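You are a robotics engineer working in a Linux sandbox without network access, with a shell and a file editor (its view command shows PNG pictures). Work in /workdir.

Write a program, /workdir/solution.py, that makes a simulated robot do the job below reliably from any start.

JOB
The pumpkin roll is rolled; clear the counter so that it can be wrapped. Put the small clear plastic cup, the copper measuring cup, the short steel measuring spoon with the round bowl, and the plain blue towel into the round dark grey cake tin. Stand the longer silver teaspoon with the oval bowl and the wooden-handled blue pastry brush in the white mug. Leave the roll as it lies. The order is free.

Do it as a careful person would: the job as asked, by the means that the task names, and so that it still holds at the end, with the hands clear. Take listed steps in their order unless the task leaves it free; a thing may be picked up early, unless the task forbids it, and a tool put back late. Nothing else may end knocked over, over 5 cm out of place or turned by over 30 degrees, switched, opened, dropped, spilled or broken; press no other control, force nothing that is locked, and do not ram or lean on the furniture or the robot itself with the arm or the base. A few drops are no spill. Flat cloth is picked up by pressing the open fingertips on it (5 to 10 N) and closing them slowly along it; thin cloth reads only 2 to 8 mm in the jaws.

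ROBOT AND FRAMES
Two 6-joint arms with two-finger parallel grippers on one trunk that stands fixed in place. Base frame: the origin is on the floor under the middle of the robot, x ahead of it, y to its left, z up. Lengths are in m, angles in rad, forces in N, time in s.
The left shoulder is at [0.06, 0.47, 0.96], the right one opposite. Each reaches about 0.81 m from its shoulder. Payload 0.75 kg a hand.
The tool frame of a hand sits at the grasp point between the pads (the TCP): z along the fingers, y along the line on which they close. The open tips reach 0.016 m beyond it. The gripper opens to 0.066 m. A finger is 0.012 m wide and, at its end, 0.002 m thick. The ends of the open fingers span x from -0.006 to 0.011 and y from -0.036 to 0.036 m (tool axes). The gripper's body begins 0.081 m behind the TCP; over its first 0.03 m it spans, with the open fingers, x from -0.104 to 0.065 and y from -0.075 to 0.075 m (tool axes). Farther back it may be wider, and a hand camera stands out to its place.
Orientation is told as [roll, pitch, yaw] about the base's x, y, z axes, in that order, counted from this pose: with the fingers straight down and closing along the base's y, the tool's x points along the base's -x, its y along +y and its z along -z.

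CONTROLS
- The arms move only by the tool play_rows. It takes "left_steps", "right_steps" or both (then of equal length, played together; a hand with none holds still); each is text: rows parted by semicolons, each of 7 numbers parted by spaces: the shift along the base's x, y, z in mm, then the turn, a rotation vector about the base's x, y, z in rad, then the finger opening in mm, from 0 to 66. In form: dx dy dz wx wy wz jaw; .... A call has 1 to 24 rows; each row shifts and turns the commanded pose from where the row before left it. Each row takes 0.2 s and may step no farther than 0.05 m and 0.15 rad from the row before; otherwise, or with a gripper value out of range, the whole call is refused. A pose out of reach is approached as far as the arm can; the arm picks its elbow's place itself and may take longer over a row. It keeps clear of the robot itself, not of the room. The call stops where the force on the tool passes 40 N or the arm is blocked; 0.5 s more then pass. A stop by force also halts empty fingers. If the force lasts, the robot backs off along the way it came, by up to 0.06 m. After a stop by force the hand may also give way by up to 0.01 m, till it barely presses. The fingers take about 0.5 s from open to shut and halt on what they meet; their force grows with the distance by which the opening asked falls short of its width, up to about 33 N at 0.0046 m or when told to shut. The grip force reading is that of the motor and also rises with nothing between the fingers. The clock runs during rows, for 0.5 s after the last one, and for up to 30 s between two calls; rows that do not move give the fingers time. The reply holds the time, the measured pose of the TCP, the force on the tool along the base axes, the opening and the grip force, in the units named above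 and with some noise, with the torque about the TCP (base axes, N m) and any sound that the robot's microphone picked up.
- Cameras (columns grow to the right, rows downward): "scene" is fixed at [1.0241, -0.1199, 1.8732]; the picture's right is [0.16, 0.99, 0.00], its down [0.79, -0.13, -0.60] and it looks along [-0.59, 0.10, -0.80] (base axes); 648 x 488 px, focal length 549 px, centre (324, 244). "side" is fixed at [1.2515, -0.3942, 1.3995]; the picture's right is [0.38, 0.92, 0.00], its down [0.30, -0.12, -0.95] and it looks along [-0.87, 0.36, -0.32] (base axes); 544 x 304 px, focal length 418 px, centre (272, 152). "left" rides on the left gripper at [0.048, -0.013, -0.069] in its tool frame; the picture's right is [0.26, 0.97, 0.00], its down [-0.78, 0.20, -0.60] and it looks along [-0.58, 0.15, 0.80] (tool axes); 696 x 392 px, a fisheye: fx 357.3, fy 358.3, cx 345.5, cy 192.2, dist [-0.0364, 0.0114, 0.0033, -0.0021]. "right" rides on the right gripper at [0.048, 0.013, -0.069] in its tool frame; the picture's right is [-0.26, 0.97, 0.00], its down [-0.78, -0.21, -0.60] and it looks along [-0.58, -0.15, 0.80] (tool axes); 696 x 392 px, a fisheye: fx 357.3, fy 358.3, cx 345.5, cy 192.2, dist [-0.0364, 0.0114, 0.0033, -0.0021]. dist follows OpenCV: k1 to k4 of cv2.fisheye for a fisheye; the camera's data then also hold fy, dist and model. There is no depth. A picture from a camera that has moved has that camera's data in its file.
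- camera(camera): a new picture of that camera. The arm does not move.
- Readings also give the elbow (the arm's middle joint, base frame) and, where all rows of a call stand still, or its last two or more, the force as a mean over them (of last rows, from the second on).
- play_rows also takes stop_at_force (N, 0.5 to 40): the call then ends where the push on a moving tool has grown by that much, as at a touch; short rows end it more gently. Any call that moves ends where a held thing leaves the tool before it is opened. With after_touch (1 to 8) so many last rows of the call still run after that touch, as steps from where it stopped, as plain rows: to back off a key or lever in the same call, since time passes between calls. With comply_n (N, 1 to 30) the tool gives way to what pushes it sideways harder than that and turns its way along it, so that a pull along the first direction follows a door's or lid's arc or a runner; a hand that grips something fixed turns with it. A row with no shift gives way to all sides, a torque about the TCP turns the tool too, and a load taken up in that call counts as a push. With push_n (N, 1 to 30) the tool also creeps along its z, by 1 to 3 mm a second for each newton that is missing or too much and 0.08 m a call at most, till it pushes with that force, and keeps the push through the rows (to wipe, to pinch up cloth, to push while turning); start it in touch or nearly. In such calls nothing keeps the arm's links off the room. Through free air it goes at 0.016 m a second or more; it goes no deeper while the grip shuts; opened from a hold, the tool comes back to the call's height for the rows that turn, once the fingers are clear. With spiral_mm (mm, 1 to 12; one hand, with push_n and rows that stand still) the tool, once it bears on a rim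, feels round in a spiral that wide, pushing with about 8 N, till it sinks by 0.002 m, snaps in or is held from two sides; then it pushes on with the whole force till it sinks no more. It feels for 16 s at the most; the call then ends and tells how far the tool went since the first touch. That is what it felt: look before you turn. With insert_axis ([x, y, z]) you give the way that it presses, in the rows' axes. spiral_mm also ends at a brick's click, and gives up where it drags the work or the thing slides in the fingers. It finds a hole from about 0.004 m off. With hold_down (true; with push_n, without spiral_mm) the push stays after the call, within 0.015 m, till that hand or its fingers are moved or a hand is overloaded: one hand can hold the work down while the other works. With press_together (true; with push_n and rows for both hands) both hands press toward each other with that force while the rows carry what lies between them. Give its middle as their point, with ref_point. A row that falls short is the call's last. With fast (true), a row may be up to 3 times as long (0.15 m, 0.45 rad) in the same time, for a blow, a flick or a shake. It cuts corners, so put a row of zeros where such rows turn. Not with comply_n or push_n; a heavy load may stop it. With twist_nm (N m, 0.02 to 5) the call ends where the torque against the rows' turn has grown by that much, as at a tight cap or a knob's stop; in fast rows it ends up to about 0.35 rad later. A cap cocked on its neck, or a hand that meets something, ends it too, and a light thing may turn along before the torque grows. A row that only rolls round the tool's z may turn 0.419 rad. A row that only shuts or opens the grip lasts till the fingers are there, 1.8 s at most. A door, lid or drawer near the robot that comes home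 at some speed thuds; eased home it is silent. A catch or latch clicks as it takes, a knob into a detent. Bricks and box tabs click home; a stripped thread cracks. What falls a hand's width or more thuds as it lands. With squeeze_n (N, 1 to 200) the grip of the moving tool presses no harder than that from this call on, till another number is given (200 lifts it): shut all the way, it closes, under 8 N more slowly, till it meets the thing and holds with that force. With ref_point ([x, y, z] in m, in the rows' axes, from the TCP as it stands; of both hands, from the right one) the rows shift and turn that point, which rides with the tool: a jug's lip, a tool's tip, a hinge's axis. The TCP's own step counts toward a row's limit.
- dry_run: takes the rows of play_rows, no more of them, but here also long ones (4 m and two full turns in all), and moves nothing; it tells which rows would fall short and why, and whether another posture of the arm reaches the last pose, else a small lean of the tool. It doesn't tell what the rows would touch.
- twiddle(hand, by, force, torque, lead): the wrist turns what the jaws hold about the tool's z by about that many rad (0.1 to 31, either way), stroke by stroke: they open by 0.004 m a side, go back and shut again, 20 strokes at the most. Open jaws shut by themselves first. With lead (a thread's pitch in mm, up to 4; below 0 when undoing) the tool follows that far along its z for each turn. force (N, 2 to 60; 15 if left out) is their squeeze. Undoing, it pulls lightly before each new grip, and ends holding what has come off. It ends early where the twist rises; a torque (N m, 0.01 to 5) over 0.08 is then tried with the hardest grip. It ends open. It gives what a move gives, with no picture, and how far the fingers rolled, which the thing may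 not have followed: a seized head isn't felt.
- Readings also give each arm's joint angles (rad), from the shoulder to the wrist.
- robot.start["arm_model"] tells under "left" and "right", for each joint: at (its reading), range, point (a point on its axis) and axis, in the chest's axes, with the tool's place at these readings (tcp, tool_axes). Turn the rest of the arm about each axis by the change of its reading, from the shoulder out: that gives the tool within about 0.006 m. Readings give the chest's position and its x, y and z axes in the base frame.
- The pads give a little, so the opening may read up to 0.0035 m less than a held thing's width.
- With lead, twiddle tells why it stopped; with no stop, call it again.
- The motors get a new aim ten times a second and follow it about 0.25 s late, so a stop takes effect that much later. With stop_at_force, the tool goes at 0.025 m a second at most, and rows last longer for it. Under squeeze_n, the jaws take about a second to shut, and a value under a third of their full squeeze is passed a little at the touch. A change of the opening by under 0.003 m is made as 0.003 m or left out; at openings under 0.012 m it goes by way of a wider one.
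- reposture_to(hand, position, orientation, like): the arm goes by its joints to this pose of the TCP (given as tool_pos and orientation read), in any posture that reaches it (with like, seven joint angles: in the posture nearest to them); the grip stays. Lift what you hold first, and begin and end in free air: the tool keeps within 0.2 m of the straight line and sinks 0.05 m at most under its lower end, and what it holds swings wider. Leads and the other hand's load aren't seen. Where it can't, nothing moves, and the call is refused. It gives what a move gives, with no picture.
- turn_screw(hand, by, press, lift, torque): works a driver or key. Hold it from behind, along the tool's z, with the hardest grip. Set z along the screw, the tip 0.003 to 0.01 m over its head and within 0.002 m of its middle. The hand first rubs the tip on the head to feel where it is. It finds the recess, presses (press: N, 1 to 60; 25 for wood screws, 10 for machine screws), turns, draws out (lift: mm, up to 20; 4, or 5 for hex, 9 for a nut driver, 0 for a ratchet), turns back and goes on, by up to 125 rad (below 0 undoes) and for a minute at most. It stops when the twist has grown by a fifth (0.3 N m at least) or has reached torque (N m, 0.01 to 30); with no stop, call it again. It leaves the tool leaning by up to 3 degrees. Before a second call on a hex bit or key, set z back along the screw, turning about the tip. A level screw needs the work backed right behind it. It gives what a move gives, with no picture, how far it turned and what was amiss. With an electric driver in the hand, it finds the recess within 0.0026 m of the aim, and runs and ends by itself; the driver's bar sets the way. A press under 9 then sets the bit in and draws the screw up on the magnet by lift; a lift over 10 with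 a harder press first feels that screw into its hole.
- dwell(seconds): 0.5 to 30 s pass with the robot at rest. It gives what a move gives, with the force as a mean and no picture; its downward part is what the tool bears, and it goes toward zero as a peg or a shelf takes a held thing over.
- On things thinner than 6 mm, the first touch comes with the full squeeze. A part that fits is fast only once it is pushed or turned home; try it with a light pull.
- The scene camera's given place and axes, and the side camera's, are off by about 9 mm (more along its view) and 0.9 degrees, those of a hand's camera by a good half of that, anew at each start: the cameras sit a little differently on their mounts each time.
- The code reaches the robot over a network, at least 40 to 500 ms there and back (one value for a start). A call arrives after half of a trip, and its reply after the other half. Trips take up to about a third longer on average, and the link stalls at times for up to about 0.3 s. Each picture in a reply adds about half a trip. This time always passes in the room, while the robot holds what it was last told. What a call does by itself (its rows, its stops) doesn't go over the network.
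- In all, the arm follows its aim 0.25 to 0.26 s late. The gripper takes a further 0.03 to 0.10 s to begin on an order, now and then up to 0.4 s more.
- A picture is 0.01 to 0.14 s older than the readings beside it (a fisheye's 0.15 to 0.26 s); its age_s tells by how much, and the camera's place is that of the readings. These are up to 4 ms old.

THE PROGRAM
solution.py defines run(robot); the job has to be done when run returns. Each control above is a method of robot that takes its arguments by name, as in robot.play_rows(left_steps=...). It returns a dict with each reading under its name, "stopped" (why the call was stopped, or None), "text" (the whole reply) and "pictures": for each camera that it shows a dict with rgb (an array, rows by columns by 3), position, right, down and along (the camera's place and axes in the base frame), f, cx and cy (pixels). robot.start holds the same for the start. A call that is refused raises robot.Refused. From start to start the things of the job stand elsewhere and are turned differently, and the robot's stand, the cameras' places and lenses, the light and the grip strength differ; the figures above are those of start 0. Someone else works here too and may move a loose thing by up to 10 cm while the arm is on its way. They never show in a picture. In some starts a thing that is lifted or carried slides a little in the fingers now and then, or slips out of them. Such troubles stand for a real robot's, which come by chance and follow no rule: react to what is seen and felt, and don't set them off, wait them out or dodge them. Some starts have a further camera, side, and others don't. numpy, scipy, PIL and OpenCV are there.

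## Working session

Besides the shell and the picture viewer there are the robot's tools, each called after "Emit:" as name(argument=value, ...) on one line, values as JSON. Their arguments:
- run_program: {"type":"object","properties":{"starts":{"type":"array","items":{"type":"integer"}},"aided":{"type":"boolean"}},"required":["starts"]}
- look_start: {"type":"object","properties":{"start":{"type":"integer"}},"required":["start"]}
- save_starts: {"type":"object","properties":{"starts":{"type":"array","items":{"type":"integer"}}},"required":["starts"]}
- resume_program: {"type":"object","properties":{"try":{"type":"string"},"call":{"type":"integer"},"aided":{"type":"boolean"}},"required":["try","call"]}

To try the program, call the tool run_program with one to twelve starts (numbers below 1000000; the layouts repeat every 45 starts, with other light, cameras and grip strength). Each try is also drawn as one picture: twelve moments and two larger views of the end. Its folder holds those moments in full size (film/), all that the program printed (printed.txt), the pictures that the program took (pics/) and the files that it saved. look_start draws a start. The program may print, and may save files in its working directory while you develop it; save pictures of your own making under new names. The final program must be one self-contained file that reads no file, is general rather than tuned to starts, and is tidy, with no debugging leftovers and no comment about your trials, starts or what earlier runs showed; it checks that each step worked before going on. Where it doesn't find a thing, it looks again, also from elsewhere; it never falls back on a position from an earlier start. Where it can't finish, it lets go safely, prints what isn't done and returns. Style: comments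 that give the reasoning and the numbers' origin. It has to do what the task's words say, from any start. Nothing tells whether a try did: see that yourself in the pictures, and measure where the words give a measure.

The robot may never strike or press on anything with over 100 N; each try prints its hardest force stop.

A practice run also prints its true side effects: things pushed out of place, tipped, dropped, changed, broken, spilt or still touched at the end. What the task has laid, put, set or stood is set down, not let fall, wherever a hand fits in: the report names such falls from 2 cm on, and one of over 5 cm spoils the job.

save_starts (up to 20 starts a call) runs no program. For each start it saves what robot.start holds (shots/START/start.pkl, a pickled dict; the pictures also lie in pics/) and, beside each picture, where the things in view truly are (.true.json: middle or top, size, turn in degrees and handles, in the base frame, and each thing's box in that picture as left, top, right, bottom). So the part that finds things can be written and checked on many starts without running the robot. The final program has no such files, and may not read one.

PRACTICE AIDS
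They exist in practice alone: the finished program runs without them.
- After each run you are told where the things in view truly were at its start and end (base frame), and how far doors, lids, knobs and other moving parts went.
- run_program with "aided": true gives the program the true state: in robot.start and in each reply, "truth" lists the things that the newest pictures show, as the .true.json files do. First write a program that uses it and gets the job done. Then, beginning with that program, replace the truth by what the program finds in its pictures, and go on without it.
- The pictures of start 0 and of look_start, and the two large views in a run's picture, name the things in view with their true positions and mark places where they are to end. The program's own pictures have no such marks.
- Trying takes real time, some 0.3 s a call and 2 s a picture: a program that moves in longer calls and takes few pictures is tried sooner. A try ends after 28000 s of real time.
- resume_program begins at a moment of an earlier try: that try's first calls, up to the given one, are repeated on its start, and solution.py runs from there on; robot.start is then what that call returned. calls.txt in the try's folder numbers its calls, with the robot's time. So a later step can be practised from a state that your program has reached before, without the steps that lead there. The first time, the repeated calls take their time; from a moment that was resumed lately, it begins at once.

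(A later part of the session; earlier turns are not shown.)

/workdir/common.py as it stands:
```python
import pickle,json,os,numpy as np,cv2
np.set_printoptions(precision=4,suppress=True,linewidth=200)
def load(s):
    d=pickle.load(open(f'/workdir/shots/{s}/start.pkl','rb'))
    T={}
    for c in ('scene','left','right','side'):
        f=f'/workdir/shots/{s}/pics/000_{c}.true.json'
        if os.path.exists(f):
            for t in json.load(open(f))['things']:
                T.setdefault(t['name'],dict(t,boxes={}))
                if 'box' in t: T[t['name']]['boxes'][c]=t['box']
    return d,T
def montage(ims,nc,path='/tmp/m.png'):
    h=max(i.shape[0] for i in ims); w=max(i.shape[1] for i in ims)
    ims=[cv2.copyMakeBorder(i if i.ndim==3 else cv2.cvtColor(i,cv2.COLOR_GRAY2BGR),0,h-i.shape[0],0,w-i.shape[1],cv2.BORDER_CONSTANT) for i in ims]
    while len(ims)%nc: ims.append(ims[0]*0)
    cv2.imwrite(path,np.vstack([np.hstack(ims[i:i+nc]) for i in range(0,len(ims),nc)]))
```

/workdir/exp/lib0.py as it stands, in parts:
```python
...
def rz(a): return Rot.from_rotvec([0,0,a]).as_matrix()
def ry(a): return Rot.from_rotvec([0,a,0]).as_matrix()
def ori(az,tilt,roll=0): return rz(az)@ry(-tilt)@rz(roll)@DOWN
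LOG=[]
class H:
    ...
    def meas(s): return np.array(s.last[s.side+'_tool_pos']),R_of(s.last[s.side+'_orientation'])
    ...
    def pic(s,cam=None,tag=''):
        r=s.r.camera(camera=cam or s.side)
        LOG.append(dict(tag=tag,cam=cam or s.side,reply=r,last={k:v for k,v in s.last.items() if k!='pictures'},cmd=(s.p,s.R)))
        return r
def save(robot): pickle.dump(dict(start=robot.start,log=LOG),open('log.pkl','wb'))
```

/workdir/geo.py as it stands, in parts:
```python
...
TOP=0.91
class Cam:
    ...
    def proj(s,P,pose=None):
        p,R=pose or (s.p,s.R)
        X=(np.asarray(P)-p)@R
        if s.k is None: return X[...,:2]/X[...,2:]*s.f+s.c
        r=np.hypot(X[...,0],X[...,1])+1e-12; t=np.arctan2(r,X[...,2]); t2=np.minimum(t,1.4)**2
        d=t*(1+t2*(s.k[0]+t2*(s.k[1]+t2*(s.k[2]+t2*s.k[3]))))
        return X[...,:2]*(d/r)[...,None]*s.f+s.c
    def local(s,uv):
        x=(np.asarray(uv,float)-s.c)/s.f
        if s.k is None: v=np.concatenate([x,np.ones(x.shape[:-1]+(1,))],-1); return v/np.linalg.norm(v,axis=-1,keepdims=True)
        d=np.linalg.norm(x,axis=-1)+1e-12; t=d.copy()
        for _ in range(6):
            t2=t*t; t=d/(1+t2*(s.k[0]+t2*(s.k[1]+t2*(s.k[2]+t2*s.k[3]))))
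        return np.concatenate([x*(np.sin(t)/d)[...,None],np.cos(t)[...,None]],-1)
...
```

View /tmp/m.png

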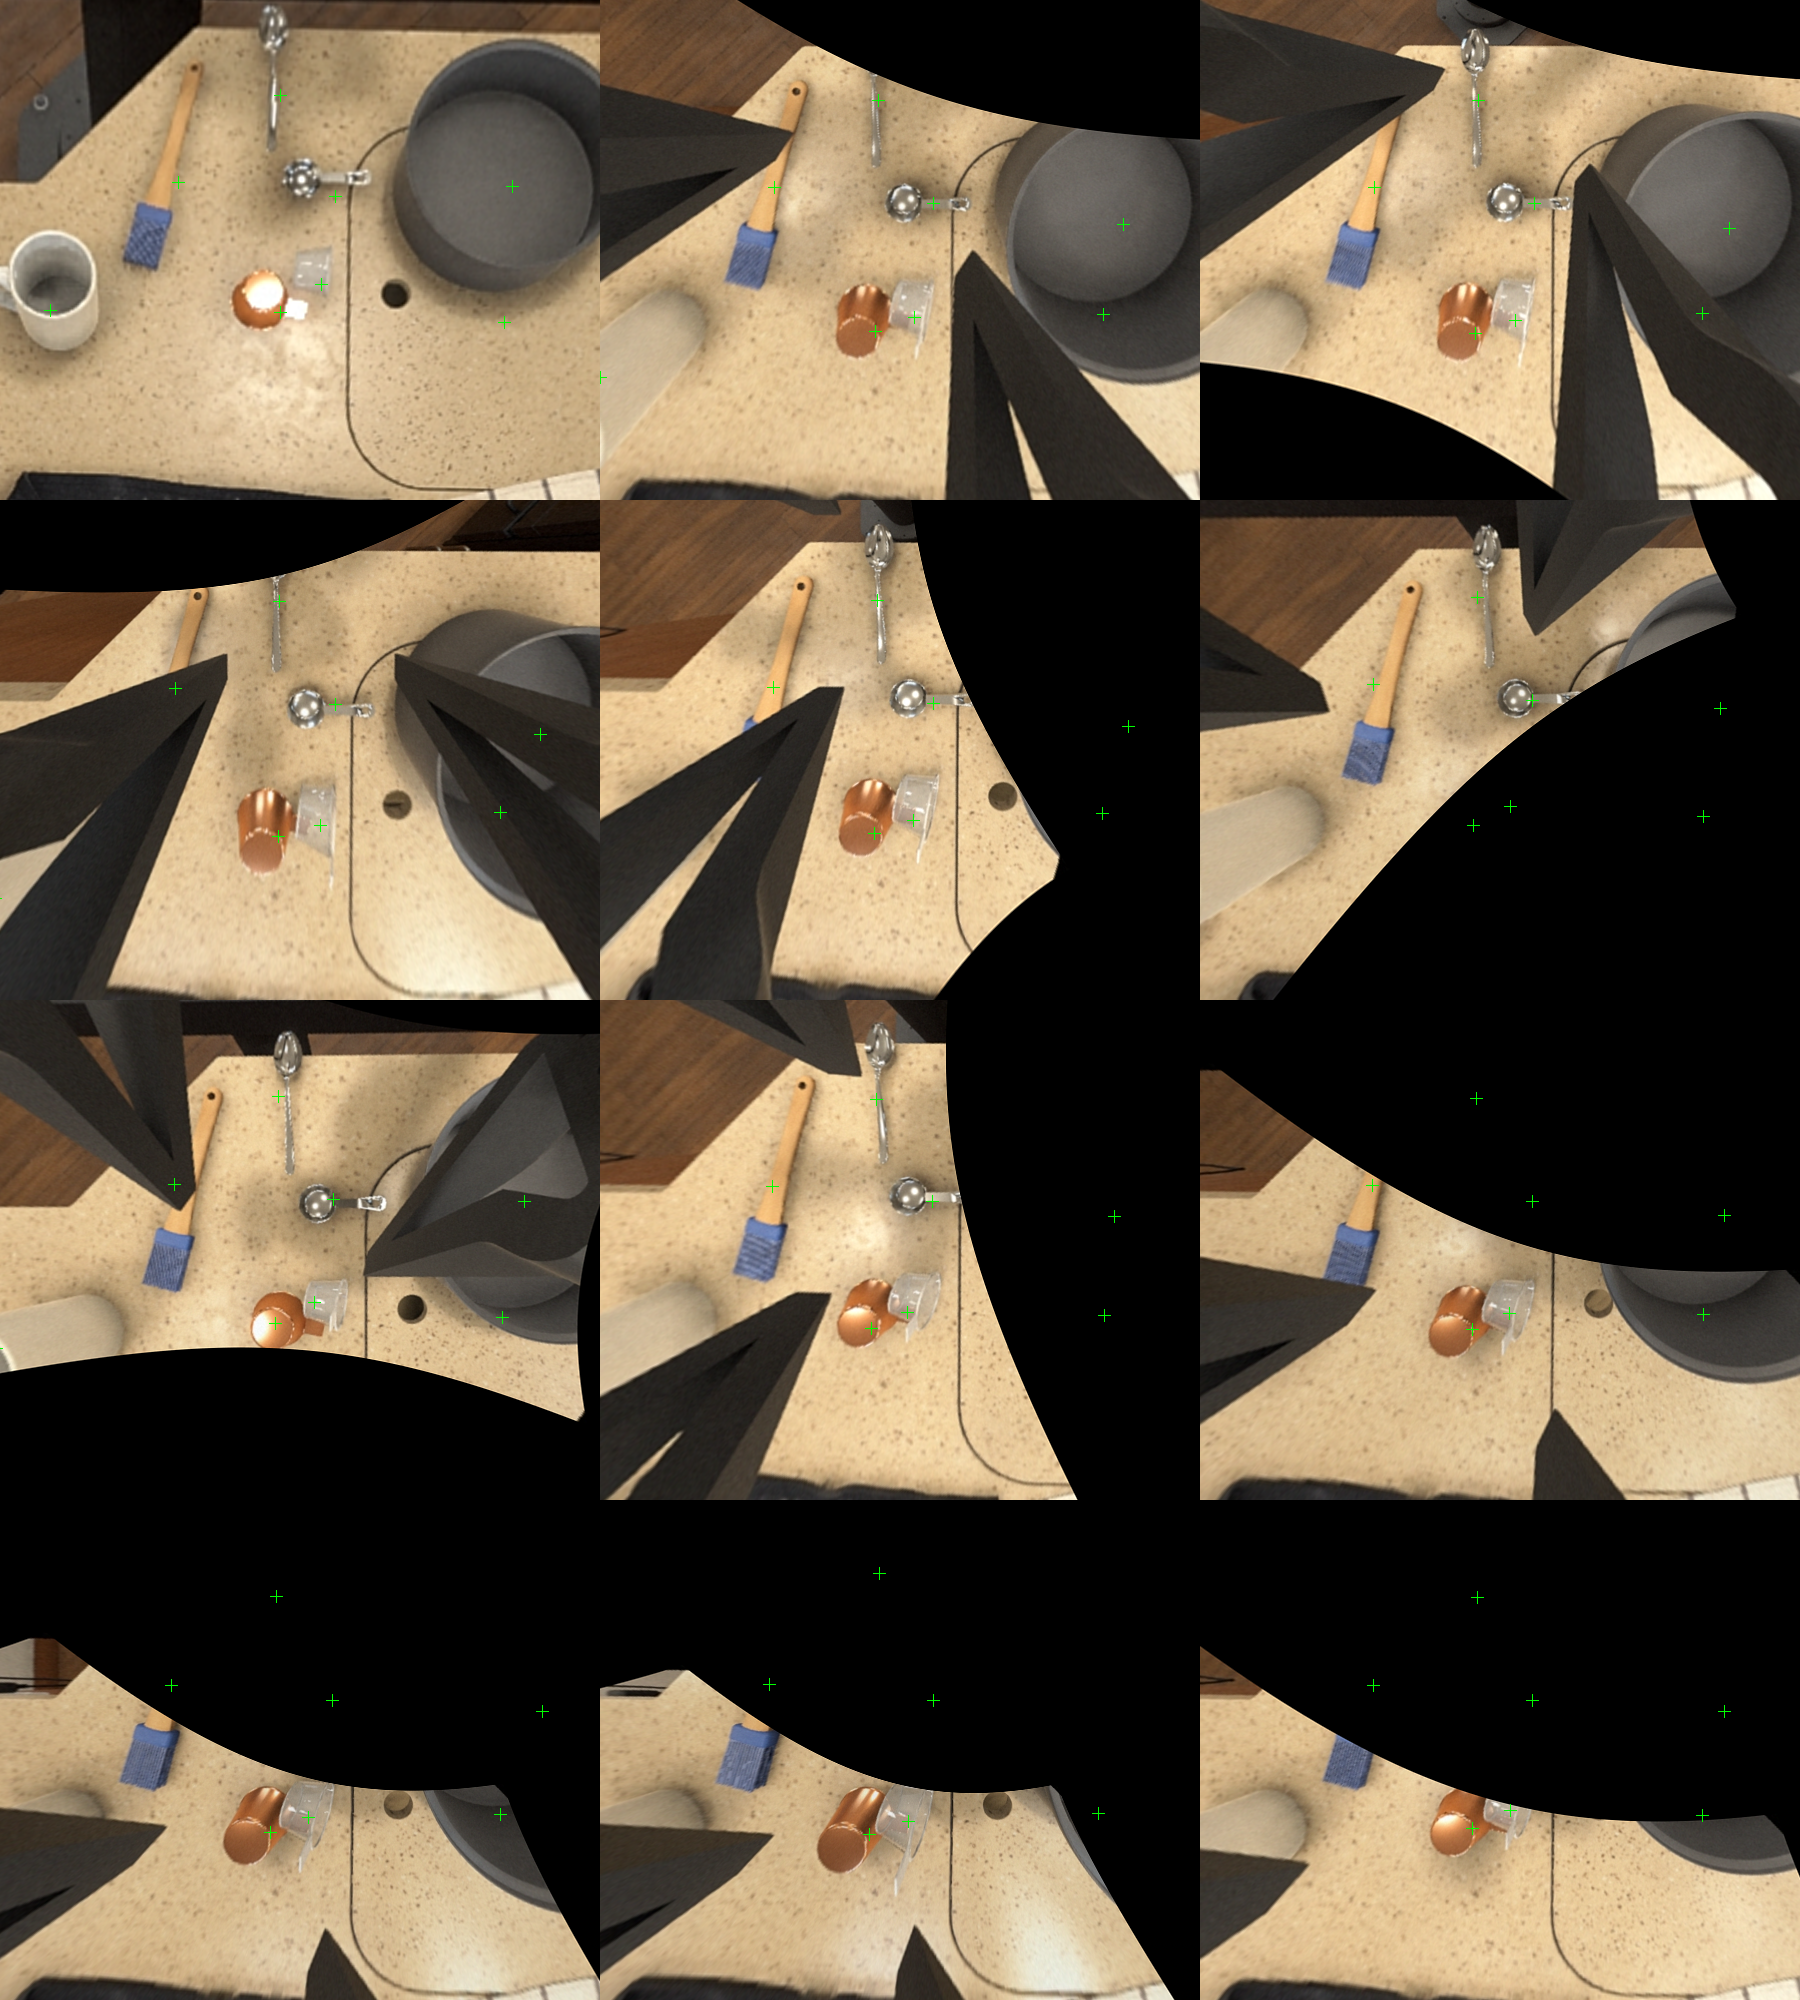

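```bash
cd /workdir; cat > reg.py <<'E'
from geo import *
import time
from scipy.optimize import least_squares
RES=0.001; X0,Y0,NX,NY=0.2,-0.48,704,1280
def grid_uv(c,z=TOP):
    k=8
    x=X0+(np.arange(NX//k)*k+(k-1)/2)*RES; y=Y0+(np.arange(NY//k)*k+(k-1)/2)*RES
    P=np.stack([*np.meshgrid(x,y,indexing='ij'),np.full((len(x),len(y)),z)],-1)
    uv=c.proj(P).astype(np.float32)
    d=np.linalg.norm(P-c.p,axis=-1); foot=(d*d/(c.p[2]-z)/c.f[0]).astype(np.float32)
    foot[((P-c.p)@c.R[:,2])<0.2*d]=1
    return cv2.resize(uv,(NY,NX),interpolation=cv2.INTER_LINEAR),cv2.resize(foot,(NY,NX))
def texture(c):
    if not hasattr(c,'g'):
        rgb=c.rgb.astype(np.float32); b=cv2.GaussianBlur(rgb,(0,0),2)
        lum=b.mean(-1); ref=np.percentile(lum,90)
        ok=(lum>0.5*ref)&(b[...,0]>=b[...,2]*0.99)&(b[...,2]>0.45*b[...,0])
        ok[:2]=ok[-2:]=False; ok[:,:2]=ok[:,-2:]=False
        c.ok=cv2.erode(ok.astype(np.uint8),np.ones((5,5),np.uint8))
        c.g=cv2.GaussianBlur(np.log(rgb.mean(-1)+10),(0,0),max(0.3,0.4*RES*c.f[0]/(c.p[2]-TOP)/1.3))
    uv,foot=grid_uv(c)
    m=(cv2.remap(c.ok,uv,None,cv2.INTER_NEAREST)*(foot<0.0045)).astype(np.float32)
    g=cv2.remap(c.g,uv,None,cv2.INTER_LINEAR)*m
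    bl=lambda a,s: cv2.GaussianBlur(a,(0,0),s)
    t=(bl(g,1.1)/(bl(m,1.1)+1e-4)-bl(g,3)/(bl(m,3)+1e-4))*m
    t=np.clip(t/(bl(np.abs(t),6)/(bl(m,6)+1e-4)+1e-3),-2.5,2.5)
    c.t,c.m,c.tpose=t,m,(c.p.copy(),c.R.copy())
def match(a,b,reach,half=16,step=20,most=120):
    """patches of a in b -> pixel pairs"""
    both=cv2.blur(a.m,(2*half+1,)*2)*cv2.blur(b.m,(2*half+1,)*2)
    e=half+reach+1
    ii,jj=np.nonzero(both[e:-e:step,e:-e:step]>0.7)
    sel=np.random.default_rng(0).permutation(len(ii))[:most]
    A,B=[],[]
    for i,j in zip(ii[sel]*step+e,jj[sel]*step+e):
        s=cv2.matchTemplate(b.t[i-half-reach:i+half+reach+1,j-half-reach:j+half+reach+1],a.t[i-half:i+half+1,j-half:j+half+1],cv2.TM_CCORR_NORMED)
        _,top,_,(v,u)=cv2.minMaxLoc(s)
        if top<0.4 or min(u,v)==0 or max(u,v)==2*reach: continue
        du=(s[u-1,v]-s[u+1,v])/(2*(s[u-1,v]+s[u+1,v]-2*top)-1e-9); dv=(s[u,v-1]-s[u,v+1])/(2*(s[u,v-1]+s[u,v+1]-2*top)-1e-9)
        s[max(u-3,0):u+4,max(v-3,0):v+4]=0
        if s.max()>0.85*top: continue
        A.append((i,j)); B.append((i+u+du-reach,j+v+dv-reach))
    if len(A)<6: return None
    A,B=np.array(A,np.float32),np.array(B,np.float32)
    M,inl=cv2.estimateAffine2D(A,B,ransacReprojThreshold=2.5+reach/20)
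    if M is None or inl.sum()<6: return None
    inl=inl.ravel()>0
    w=lambda Q: np.c_[Q[inl]*RES+[X0,Y0],np.full(inl.sum(),TOP)]
    return a.proj(w(A),a.tpose),b.proj(w(B),b.tpose),len(ii[sel])
def pose_of(c,x): return c.p0+x[:3],Rot.from_rotvec(x[3:]).as_matrix()@c.R0
def adjust(cams,links,sig=(0.006,0.04)):
    for c in cams:
        if not hasattr(c,'x'): c.x=np.zeros(6)
    idx={id(c):i for i,c in enumerate(cams)}; n=len(cams)
    def land(c,v):
        d=v@c.R.T; s=(TOP-c.p[2])/d[:,2]; r=d*s[:,None]
        Pj=np.zeros((len(v),2,3)); Pj[:,0,0]=Pj[:,1,1]=1; Pj[:,:,2]=-d[:,:2]/d[:,2:]
        K=np.cross(np.eye(3)[None],r[:,None,:]).transpose(0,2,1)
        return (c.p+r)[:,:2],np.concatenate([Pj,Pj@K],-1)
    for it in range(8):
        Hh=np.zeros((6*n,6*n)); g=np.zeros(6*n); allr=[]
        for a,b,ua,ub in links:
            pa,Ja=land(a,a.local(ua)); pb,Jb=land(b,b.local(ub)); r=pa-pb
            e=np.linalg.norm(r,axis=1); allr.append(e)
            w=1/0.0007**2/(1+(e/(0.001 if it>2 else 0.02))**2)
            J=np.concatenate([Ja,-Jb],-1); k=np.r_[6*idx[id(a)]+np.arange(6),6*idx[id(b)]+np.arange(6)]
            Hh[np.ix_(k,k)]+=np.einsum('n,nia,nib->ab',w,J,J); g[k]+=np.einsum('n,nia,ni->a',w,J,r)
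        for i,c in enumerate(cams):
            s=np.repeat(sig if c.k is not None else (0.008,0.012),3); k=6*i+np.arange(6)
            Hh[k,k]+=1/s**2; g[k]+=c.x/s**2
        dx=-np.linalg.solve(Hh,g).reshape(n,6)
        for c,d in zip(cams,dx):
            c.x=c.x+d; c.p,c.R=pose_of(c,c.x)
    return np.median(np.concatenate(allr))
def register(cams,verbose=True):
    for reach in (40,6,4):
        for c in cams: texture(c)
        links=[]; N=np.zeros((len(cams),)*2,int)
        for i,a in enumerate(cams):
            for j,b in enumerate(cams[:i]):
                if reach==40 and j>2 and i-j>2: continue
                m=match(a,b,reach,most=60)
                if m is not None and len(m[0])>=8: links.append((a,b,m[0],m[1])); N[i,j]=len(m[0])
        e=adjust(cams,links)
        if verbose: print(N, e)
    return links
E
python3 - <<'E'
from common import *
from reg import *
for st in (4,0):
    D=pickle.load(open(f'runs/003_start{st}/log.pkl','rb')); L=D['log']
    cams=[Cam(D['start']['pictures']['scene'])]+[Cam(l['reply']['pictures'][l['cam']]) for l in L if l['cam']=='left'][:-2]
    t=time.time(); register(cams); print(time.time()-t)
    for c in cams: print((c.x[:3]*1000).round(1),np.degrees(c.x[3:]).round(2),'cam axes',(c.x[:3]@c.R0*1000).round(1),np.degrees(c.x[3:]@c.R0).round(2))
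montage([(c.t[50:550,300:1000]*40+128).astype(np.uint8) for c in cams[:6]],3)
E
```

```text
[[ 0  0  0  0  0  0  0  0  0  0  0  0  0  0  0]
 [41  0  0  0  0  0  0  0  0  0  0  0  0  0  0]
 [37 53  0  0  0  0  0  0  0  0  0  0  0  0  0]
 [37 49 49  0  0  0  0  0  0  0  0  0  0  0  0]
 [37 48 47 47  0  0  0  0  0  0  0  0  0  0  0]
 [43 54 55 54 51  0  0  0  0  0  0  0  0  0  0]
 [21 48 30  0 43 50  0  0  0  0  0  0  0  0  0]
 [35 38 39  0  0 37 41  0  0  0  0  0  0  0  0]
 [38 41 43  0  0  0 30 35  0  0  0  0  0  0  0]
 [44 50 52  0  0  0  0 46 51  0  0  0  0  0  0]
 [42 45 54  0  0  0  0  0 48 50  0  0  0  0  0]
 [43 43 50  0  0  0  0  0  0 47 51  0  0  0  0]
 [39 51 54  0  0  0  0  0  0  0 53 48  0  0  0]
 [48 35 45  0  0  0  0  0  0  0  0 37 40  0  0]
 [50 35 43  0  0  0  0  0  0  0  0  0 41 45  0]] 0.0003116661127949202
[[ 0  0  0  0  0  0  0  0  0  0  0  0  0  0  0]
 [53  0  0  0  0  0  0  0  0  0  0  0  0  0  0]
 [44 57  0  0  0  0  0  0  0  0  0  0  0  0  0]
 [39 51 49  0  0  0  0  0  0  0  0  0  0  0  0]
 [41 55 49 47  0  0  0  0  0  0  0  0  0  0  0]
 [50 45 58 53 52  0  0  0  0  0  0  0  0  0  0]
 [38 50 28 47 47 45  0  0  0  0  0  0  0  0  0]
 [45 46 38 42 48 34 46  0  0  0  0  0  0  0  0]
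 [33 48 48 43 37 42 32 35  0  0  0  0  0  0  0]
 [52 56 54 51 53 53 57 55 53  0  0  0  0  0  0]
 [47 41 56 56 47 54 59 52 49 53  0  0  0  0  0]
 [51 46 49 53 42 53 46 51 45 52 52  0  0  0  0]
 [43 47 53 50 53 54 48 39 48 51 50 51  0  0  0]
 [52 40 44 52 42 32 46 49 48 45 40 32 41  0  0]
 [44 46 44 40 25  0  0  0 10 44 26 19 42 49  0]] 0.00030666228490394405
[[ 0  0  0  0  0  0  0  0  0  0  0  0  0  0  0]
 [51  0  0  0  0  0  0  0  0  0  0  0  0  0  0]
 [41 59  0  0  0  0  0  0  0  0  0  0  0  0  0]
 [45 50 57  0  0  0  0  0  0  0  0  0  0  0  0]
 [41 47 52 52  0  0  0  0  0  0  0  0  0  0  0]
 [44 46 54 54 50  0  0  0  0  0  0  0  0  0  0]
 [41 50 34 45 48 43  0  0  0  0  0  0  0  0  0]
 [40 50 44 40 52 38 44  0  0  0  0  0  0  0  0]
 [30 49 49 45 47 40 34 37  0  0  0  0  0  0  0]
 [54 51 52 53 54 53 57 56 56  0  0  0  0  0  0]
 [47 43 52 55 54 49 58 52 49 50  0  0  0  0  0]
 [44 44 48 51 48 52 44 51 50 53 53  0  0  0  0]
 [48 54 50 52 52 53 45 44 45 54 52 52  0  0  0]
 [42 40 48 53 53 30 45 48 48 43 43 38 34  0  0]
 [50 37 45 41 29  0  0  0 10 47 31 19 43 46  0]] 0.00030442827166099137
9.869587182998657
[-18.9   4.5 -53.6] [ 0.83 -0.36  0.18] cam axes [ 4.1 13.4 55.3] [-0.34  0.61 -0.61]
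[ 3.3  3.4 -9.7] [0.23 0.15 0.04] cam axes [ 2.4 -2.5 10.3] [0.08 0.24 0.12]
[ 3.4  3.2 -7.7] [ 0.18 -0.1   0.12] cam axes [ 4.2 -2.7  7.4] [-0.04  0.23  0.03]
[ 4.3  2.8 -5.9] [ 0.2  -0.15  0.03] cam axes [3.8 0.5 6.9] [-0.08  0.23  0.07]
[ 1.5  4.5 -4.9] [0.2  0.21 0.2 ] cam axes [ 3.9 -0.8  5.5] [ 0.16  0.32 -0.02]
[ 6.   0.1 -6. ] [-0.33 -0.39  0.15] cam axes [ 6.  -2.3  5.6] [-0.43  0.32  0.06]
[-0.  -4.6 -5.4] [-0.99 -0.12 -0.03] cam axes [ 1.4 -0.6  6.9] [-0.52  0.8   0.28]
[-6.7 -4.2 -6.2] [-1.06  0.1  -0.21] cam axes [3.2 5.2 8. ] [-0.01  1.03  0.33]
[ 3.3 -2.4 -7.2] [-0.48 -0.53  0.19] cam axes [ 2.1 -2.9  7.5] [-0.55  0.48  0.12]
[-0.8  2.2 -5.5] [-0.01 -0.12  0.34] cam axes [ 2.4 -5.2  1.7] [-0.15  0.29 -0.16]
[-2.   3.2 -3.2] [-0.1   0.    0.46] cam axes [ 2.7 -3.9 -1.6] [-0.1   0.37 -0.27]
[-2.9  4.  -2.3] [-0.16 -0.03  0.51] cam axes [ 2.9 -3.1 -3.4] [-0.17  0.42 -0.29]
[-1.9  2.5 -6.6] [-0.11 -0.09  0.36] cam axes [ 2.6 -6.9  0.4] [-0.17  0.27 -0.22]
[ 2.1 -6.6 -7.8] [ 0.2  -0.08  0.15] cam axes [-6.9 -4.3  6.6] [-0.13  0.23 -0.03]
[  1.1 -10.7  -3.2] [ 0.21 -0.03  0.39] cam axes [-10.5  -3.4   1.7] [-0.09  0.39 -0.19]
[[ 0  0  0  0  0  0  0  0  0  0  0  0  0  0  0]
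 [11  0  0  0  0  0  0  0  0  0  0  0  0  0  0]
 [15 27  0  0  0  0  0  0  0  0  0  0  0  0  0]
 [26 40 40  0  0  0  0  0  0  0  0  0  0  0  0]
 [29 36 40 45  0  0  0  0  0  0  0  0  0  0  0]
 [35 43 47 46 44  0  0  0  0  0  0  0  0  0  0]
 [32 34 24  0 49 41  0  0  0  0  0  0  0  0  0]
 [39 44 44  0  0 32 48  0  0  0  0  0  0  0  0]
 [18 19 36  0  0  0 43 42  0  0  0  0  0  0  0]
 [12 18 30  0  0  0  0 45 39  0  0  0  0  0  0]
 [ 9 14 22  0  0  0  0  0 20 29  0  0  0  0  0]
 [ 0 20 17  0  0  0  0  0  0 25 33  0  0  0  0]
 [19 25 17  0  0  0  0  0  0  0 25 29  0  0  0]
 [23 27 20  0  0  0  0  0  0  0  0  0 27  0  0]
 [32 25 24  0  0  0  0  0  0  0  0  0  0 49  0]] 0.0002973163007764008
[[ 0  0  0  0  0  0  0  0  0  0  0  0  0  0  0]
 [32  0  0  0  0  0  0  0  0  0  0  0  0  0  0]
 [44 43  0  0  0  0  0  0  0  0  0  0  0  0  0]
 [47 42 48  0  0  0  0  0  0  0  0  0  0  0  0]
 [41 41 44 51  0  0  0  0  0  0  0  0  0  0  0]
 [49 48 45 51 48  0  0  0  0  0  0  0  0  0  0]
 [36 39 31 39 54 51  0  0  0  0  0  0  0  0  0]
 [49 50 53 52 55 47 52  0  0  0  0  0  0  0  0]
 [43 30 39 49 46 49 47 48  0  0  0  0  0  0  0]
 [45 32 45 50 45 45 49 49 51  0  0  0  0  0  0]
 [28 25 35 33 42 44 36 41 40 45  0  0  0  0  0]
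 [41 32 23 29 37 40 28 26 41 55 43  0  0  0  0]
 [40 34 25 31 40 48 37 41 50 55 35 40  0  0  0]
 [38 44 43 35 46 27 31 43 43 49 36 13 34  0  0]
 [54 47 35 11 18  0  0  0  0 16  0  0  0 49  0]] 0.0002594840819580802
[[ 0  0  0  0  0  0  0  0  0  0  0  0  0  0  0]
 [33  0  0  0  0  0  0  0  0  0  0  0  0  0  0]
 [45 41  0  0  0  0  0  0  0  0  0  0  0  0  0]
 [43 44 45  0  0  0  0  0  0  0  0  0  0  0  0]
 [49 36 46 53  0  0  0  0  0  0  0  0  0  0  0]
 [51 41 49 50 52  0  0  0  0  0  0  0  0  0  0]
 [34 38 34 46 56 47  0  0  0  0  0  0  0  0  0]
 [49 51 53 53 56 48 48  0  0  0  0  0  0  0  0]
 [37 31 44 44 45 41 46 49  0  0  0  0  0  0  0]
 [43 34 41 49 47 47 46 46 52  0  0  0  0  0  0]
 [32 31 37 35 43 43 37 45 38 46  0  0  0  0  0]
 [34 26 17 31 36 44 24 26 42 53 43  0  0  0  0]
 [44 28 25 33 44 47 39 42 47 51 38 38  0  0  0]
 [39 41 43 34 43 27 34 44 44 51 34 13 34  0  0]
 [52 46 36 11 17  0  0  0  0 14  0  0  0 48  0]] 0.00026061722124735197
8.073989152908325
[-15.7  -0.9 -38.1] [ 0.85 -0.32 -0.48] cam axes [-3.4 10.7 39.6] [-0.18  1.   -0.15]
[ 4.   0.5 -3.4] [-0.38  2.92  0.63] cam axes [-0.6  1.2  5.1] [ 2.93  0.67 -0.27]
[ 1.1  4.6 -4.7] [0.49 3.72 0.29] cam axes [ 4.8 -2.7  3.7] [ 3.73  0.   -0.49]
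[ 3.6  2.5 -0.6] [-0.33  2.8   0.7 ] cam axes [3.2 2.3 2.1] [ 2.7  -0.62 -0.87]
[ 2.4  1.9 -1.4] [-0.7   3.12  1.3 ] cam axes [0.9 1.3 3. ] [ 3.14  1.27 -0.65]
[ 1.2  2.9 -3.7] [-0.57  3.2   0.94] cam axes [ 2.4 -4.   1.2] [ 0.65 -1.74 -2.83]
[-0.5  3.1 -7.8] [-1.33  3.35  0.83] cam axes [-4.9 -5.6  4. ] [-2.81 -0.03 -2.4 ]
[-0.   3.3 -8.2] [-1.66  3.23  0.99] cam axes [-5.6 -1.6  6.7] [-2.75  2.13 -1.44]
[-0.6  1.  -5.6] [-1.34  3.11  0.58] cam axes [-0.5 -4.9  3. ] [-0.35 -1.82 -2.89]
[-1.9 -0.4 -2.5] [-2.    3.41  1.18] cam axes [-0.5 -3.1 -0.1] [ 2.54 -0.09 -3.25]
[-2.2  0.2 -1.5] [-2.28  3.66  1.64] cam axes [-0.1 -2.2 -1.5] [ 2.42  0.89 -3.82]
[-2.8  0.7 -1.5] [-2.4   3.63  1.81] cam axes [ 0.2 -2.2 -2.4] [ 2.16  1.47 -3.92]
[-2.5 -0.3 -4. ] [-2.14  3.5   0.91] cam axes [-0.1 -4.6 -0.6] [ 2.47  0.23 -3.38]
[ 3.5 -7.7 -2.6] [-2.82  2.18  0.96] cam axes [-8.3 -1.7  2.4] [ 3.05 -0.65 -1.98]
[  3.6 -11.6  -0.9] [-3.58  1.5   1.77] cam axes [-12.   -1.8   0.4] [ 2.67 -0.78 -3.24]
```

View /tmp/m.png

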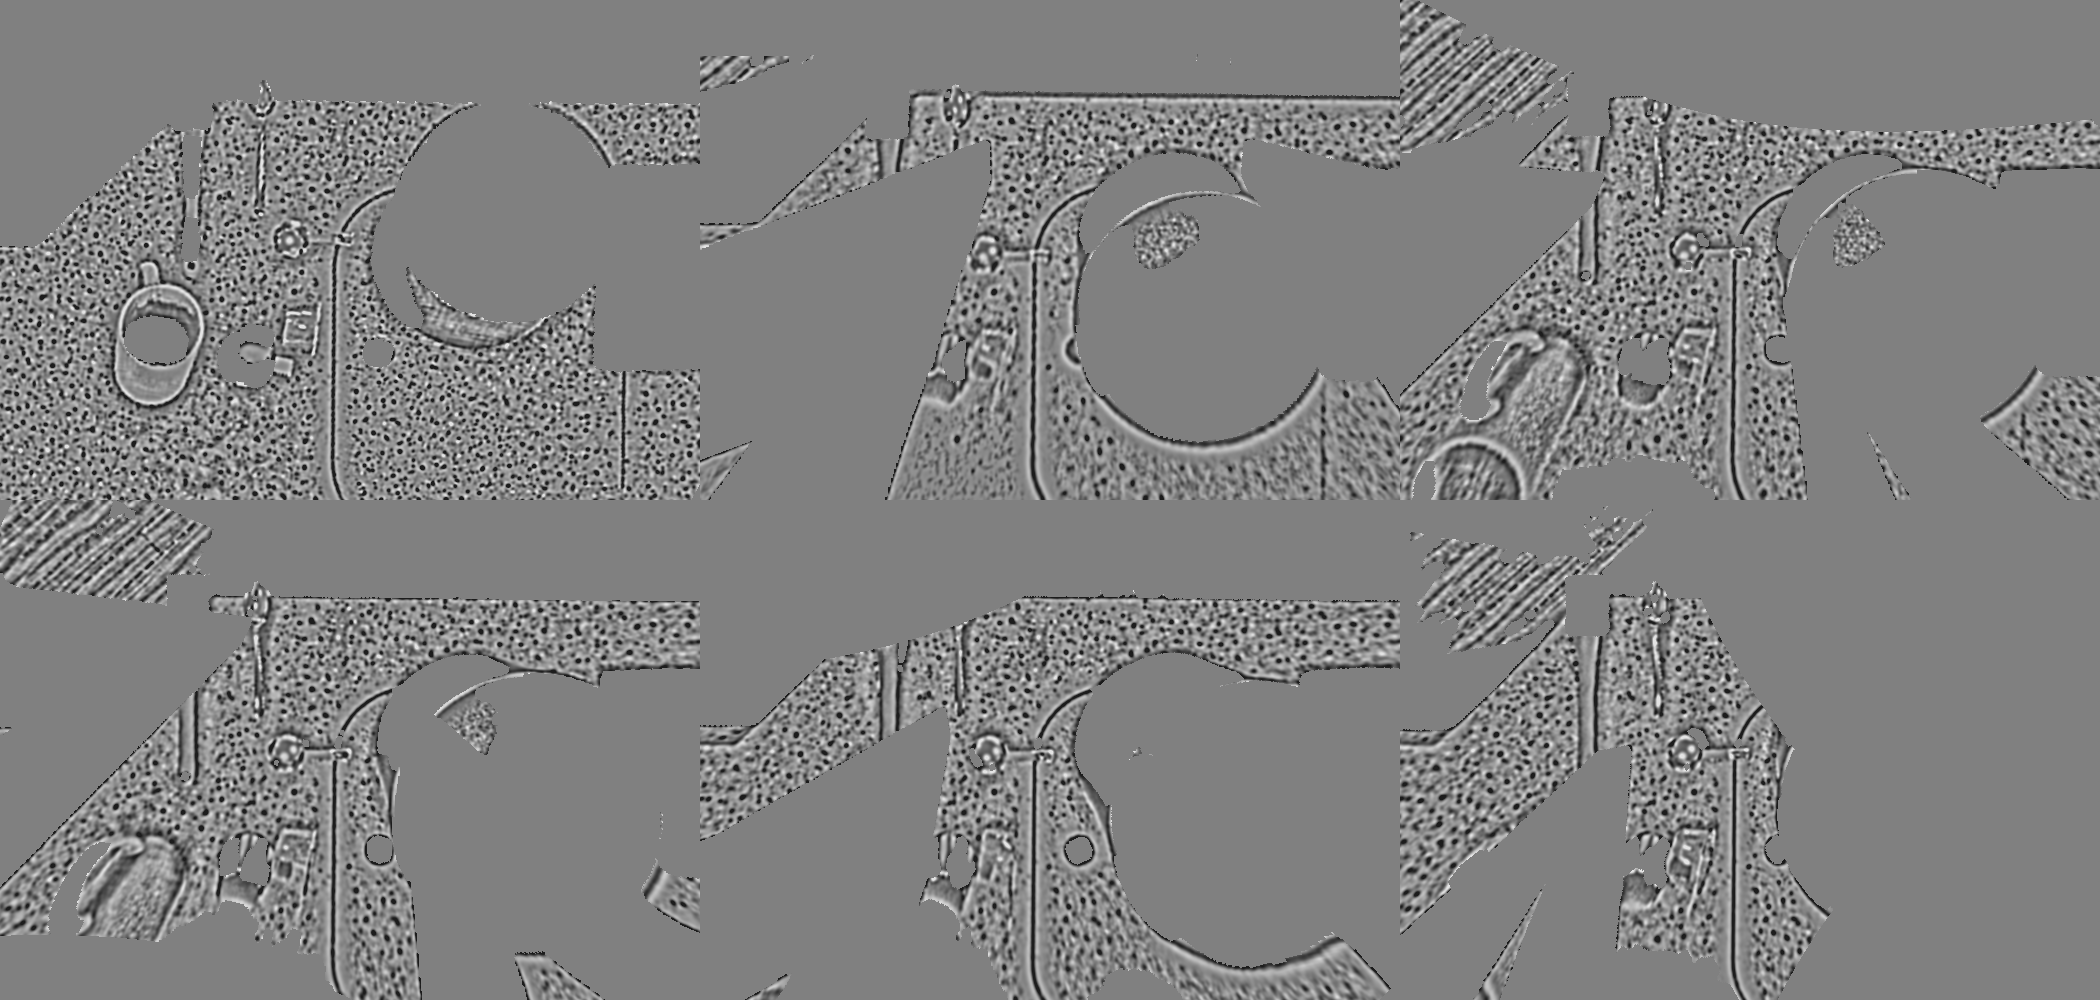

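```bash
cd /workdir; cat > exp/kin.py <<'E'
UPPER,BEND,FORE,HANDL=0.3059,0.1963,0.300,0.1997
LO=np.array([-3.054,-1.815,0.035,-3.054,-1.833,-3.054]); HI=np.array([3.054,1.222,3.107,3.054,2.199,3.054])
SH={'left':np.array([.06,.47,.96]),'right':np.array([.06,-.47,.96])}
SG={'left':np.array([-1,1,1,-1,1,-1.]),'right':np.ones(6)}
def myq(side,r): return np.array(r[side+'_joint angles'])[[0,1,3,4,5,6]]*SG[side]
def fk(side,q):
    A=rz(q[0]); F=A@ry(q[1]+q[2]); R=F@rz(q[3])@ry(q[4])@rz(q[5])
    return SH[side]+UPPER*(A@ry(q[1]+BEND))[:,2]+FORE*F[:,2]+HANDL*R[:,2],R
def wrap(a): return (a+np.pi)%(2*np.pi)-np.pi
def ik(side,p,R,near=None):
    w=p-HANDL*R[:,2]-SH[side]; d=np.linalg.norm(w)
    if d>UPPER+FORE-1e-3: return None
    b=np.arccos((d*d-UPPER**2-FORE**2)/(2*UPPER*FORE))
    q0=np.arctan2(w[1],w[0]); q1=np.arctan2(np.hypot(w[0],w[1]),w[2])-np.arctan2(FORE*np.sin(b),UPPER+FORE*np.cos(b))-BEND; q2=b+BEND
    M=(rz(q0)@ry(q1+q2)).T@R
    q4=np.arccos(np.clip(M[2,2],-1,1)); q3=np.arctan2(M[1,2],M[0,2]); q5=np.arctan2(M[2,1],-M[2,0])
    c=[np.array([q0,q1,q2,q3,q4,q5]),np.array([q0,q1,q2,wrap(q3+np.pi),-q4,wrap(q5+np.pi)])]
    c=[q for q in c if (q>LO+.05).all() and (q<HI-.05).all()]
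    if not c: return None
    return min(c,key=lambda q:abs(q[3]) if near is None else np.abs(q-near).sum())
def jgo(h,q,hold=2,tag='',step=.035,ang=.13):
    q0=h.q; n=1
    while True:
        P=[fk(h.side,q0+(q-q0)*k/n) for k in range(n+1)]
        P[0]=(h.p,h.R)
        D=[(b[0]-a[0],Rot.from_matrix(b[1]@a[1].T).as_rotvec()) for a,b in zip(P,P[1:])]
        if max(np.linalg.norm(d[0]) for d in D)<step and max(np.linalg.norm(d[1]) for d in D)<ang: break
        n+=1
    rows=['%.3f %.3f %.3f %.5f %.5f %.5f %.1f'%(*(d*1000),*w,h.jaw) for d,w in D]+['0 0 0 0 0 0 %.1f'%h.jaw]*hold
    while rows:
        h.last=h.r.play_rows(**{h.side+'_steps':';'.join(rows[:24])}); rows=rows[24:]
        if h.last['stopped'] or len(h.last['text'].split('\n'))>20: print(h.last['text'])
    h.p,h.R=P[-1]; h.dq=q-q0; h.q=q
    print(tag,h.side,'dq',h.dq.round(2),'err',(myq(h.side,h.last)-q).round(3))
E
cat > exp/e2.py <<'E'
def run(robot):
    T={t['name']:t for t in robot.start['truth']}
    off=np.array(T['cake tin']['centre'])-[.505,.3,.947]
    rng=np.random.default_rng(int(robot.start['pictures']['scene']['f']*10))
    D=np.radians
    for side in ('left','right'):
        h=H(robot,side); h.q=myq(side,robot.start); h.p,h.R=fk(side,h.q)
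        print(h.p-h.meas()[0])
    hs={}
    for side in ('left','right'):
        h=H(robot,side); h.q=myq(side,robot.start); hs[side]=h
        h.home=ik(side,np.array([.30,.42 if side=='left' else -.40,1.17]),ori(0,0))
        jgo(h,h.home)
    for side in ('left','right'):
        h=hs[side]; n=0
        while n<18:
            p=np.array([rng.uniform(.33,.68),rng.uniform(-.02,.58) if side=='left' else rng.uniform(-.25,.1),rng.uniform(1.04,1.18)])+off*[1,1,0]
            az=np.arctan2(*(p-SH[side])[1::-1])
            R=ori(az+rng.uniform(-.9,.9),D(rng.uniform(-15,75)),rng.uniform(-2.9,2.9) if n%3 else rng.uniform(-.4,.4))
            q=ik(side,p,R)
            if q is None or q[2]<.45 or q[4]<.35 or abs(q[3])>1.3: continue
            cam=p+R@[.048,0,-.069]; al=R@[-.58,0,.8]
            if al[2]>-.45: continue
            g=cam+al*(.91-cam[2])/al[2]-off
            if not (.38<g[0]<.75 and -.25<g[1]<.6) or np.hypot(g[0]-.505,g[1]-.3)<.1: continue
            box=np.array([[x,y,z] for x in (-.104,.07) for y in (-.075,.075) for z in (-.07,-.13)]+[[0,0,.02]])
            if min((fk(side,h.q+(q-h.q)*t)[0]+box@fk(side,h.q+(q-h.q)*t)[1].T)[:,2].min() for t in np.linspace(0,1,10))<1.04: continue
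            jgo(h,q,tag=str(n)); h.pic(tag=str(n)); LOG[-1].update(q=q,dq=h.dq); n+=1
            if n%6==0: h.pic('scene'); 
            if n%6==0 and 'side' in robot.start['pictures']: h.pic('side')
        jgo(h,h.home)
    h.pic('scene')
    save(robot)
E
cat exp/lib0.py exp/kin.py exp/e2.py > solution.py
```

```text
(no output)
```

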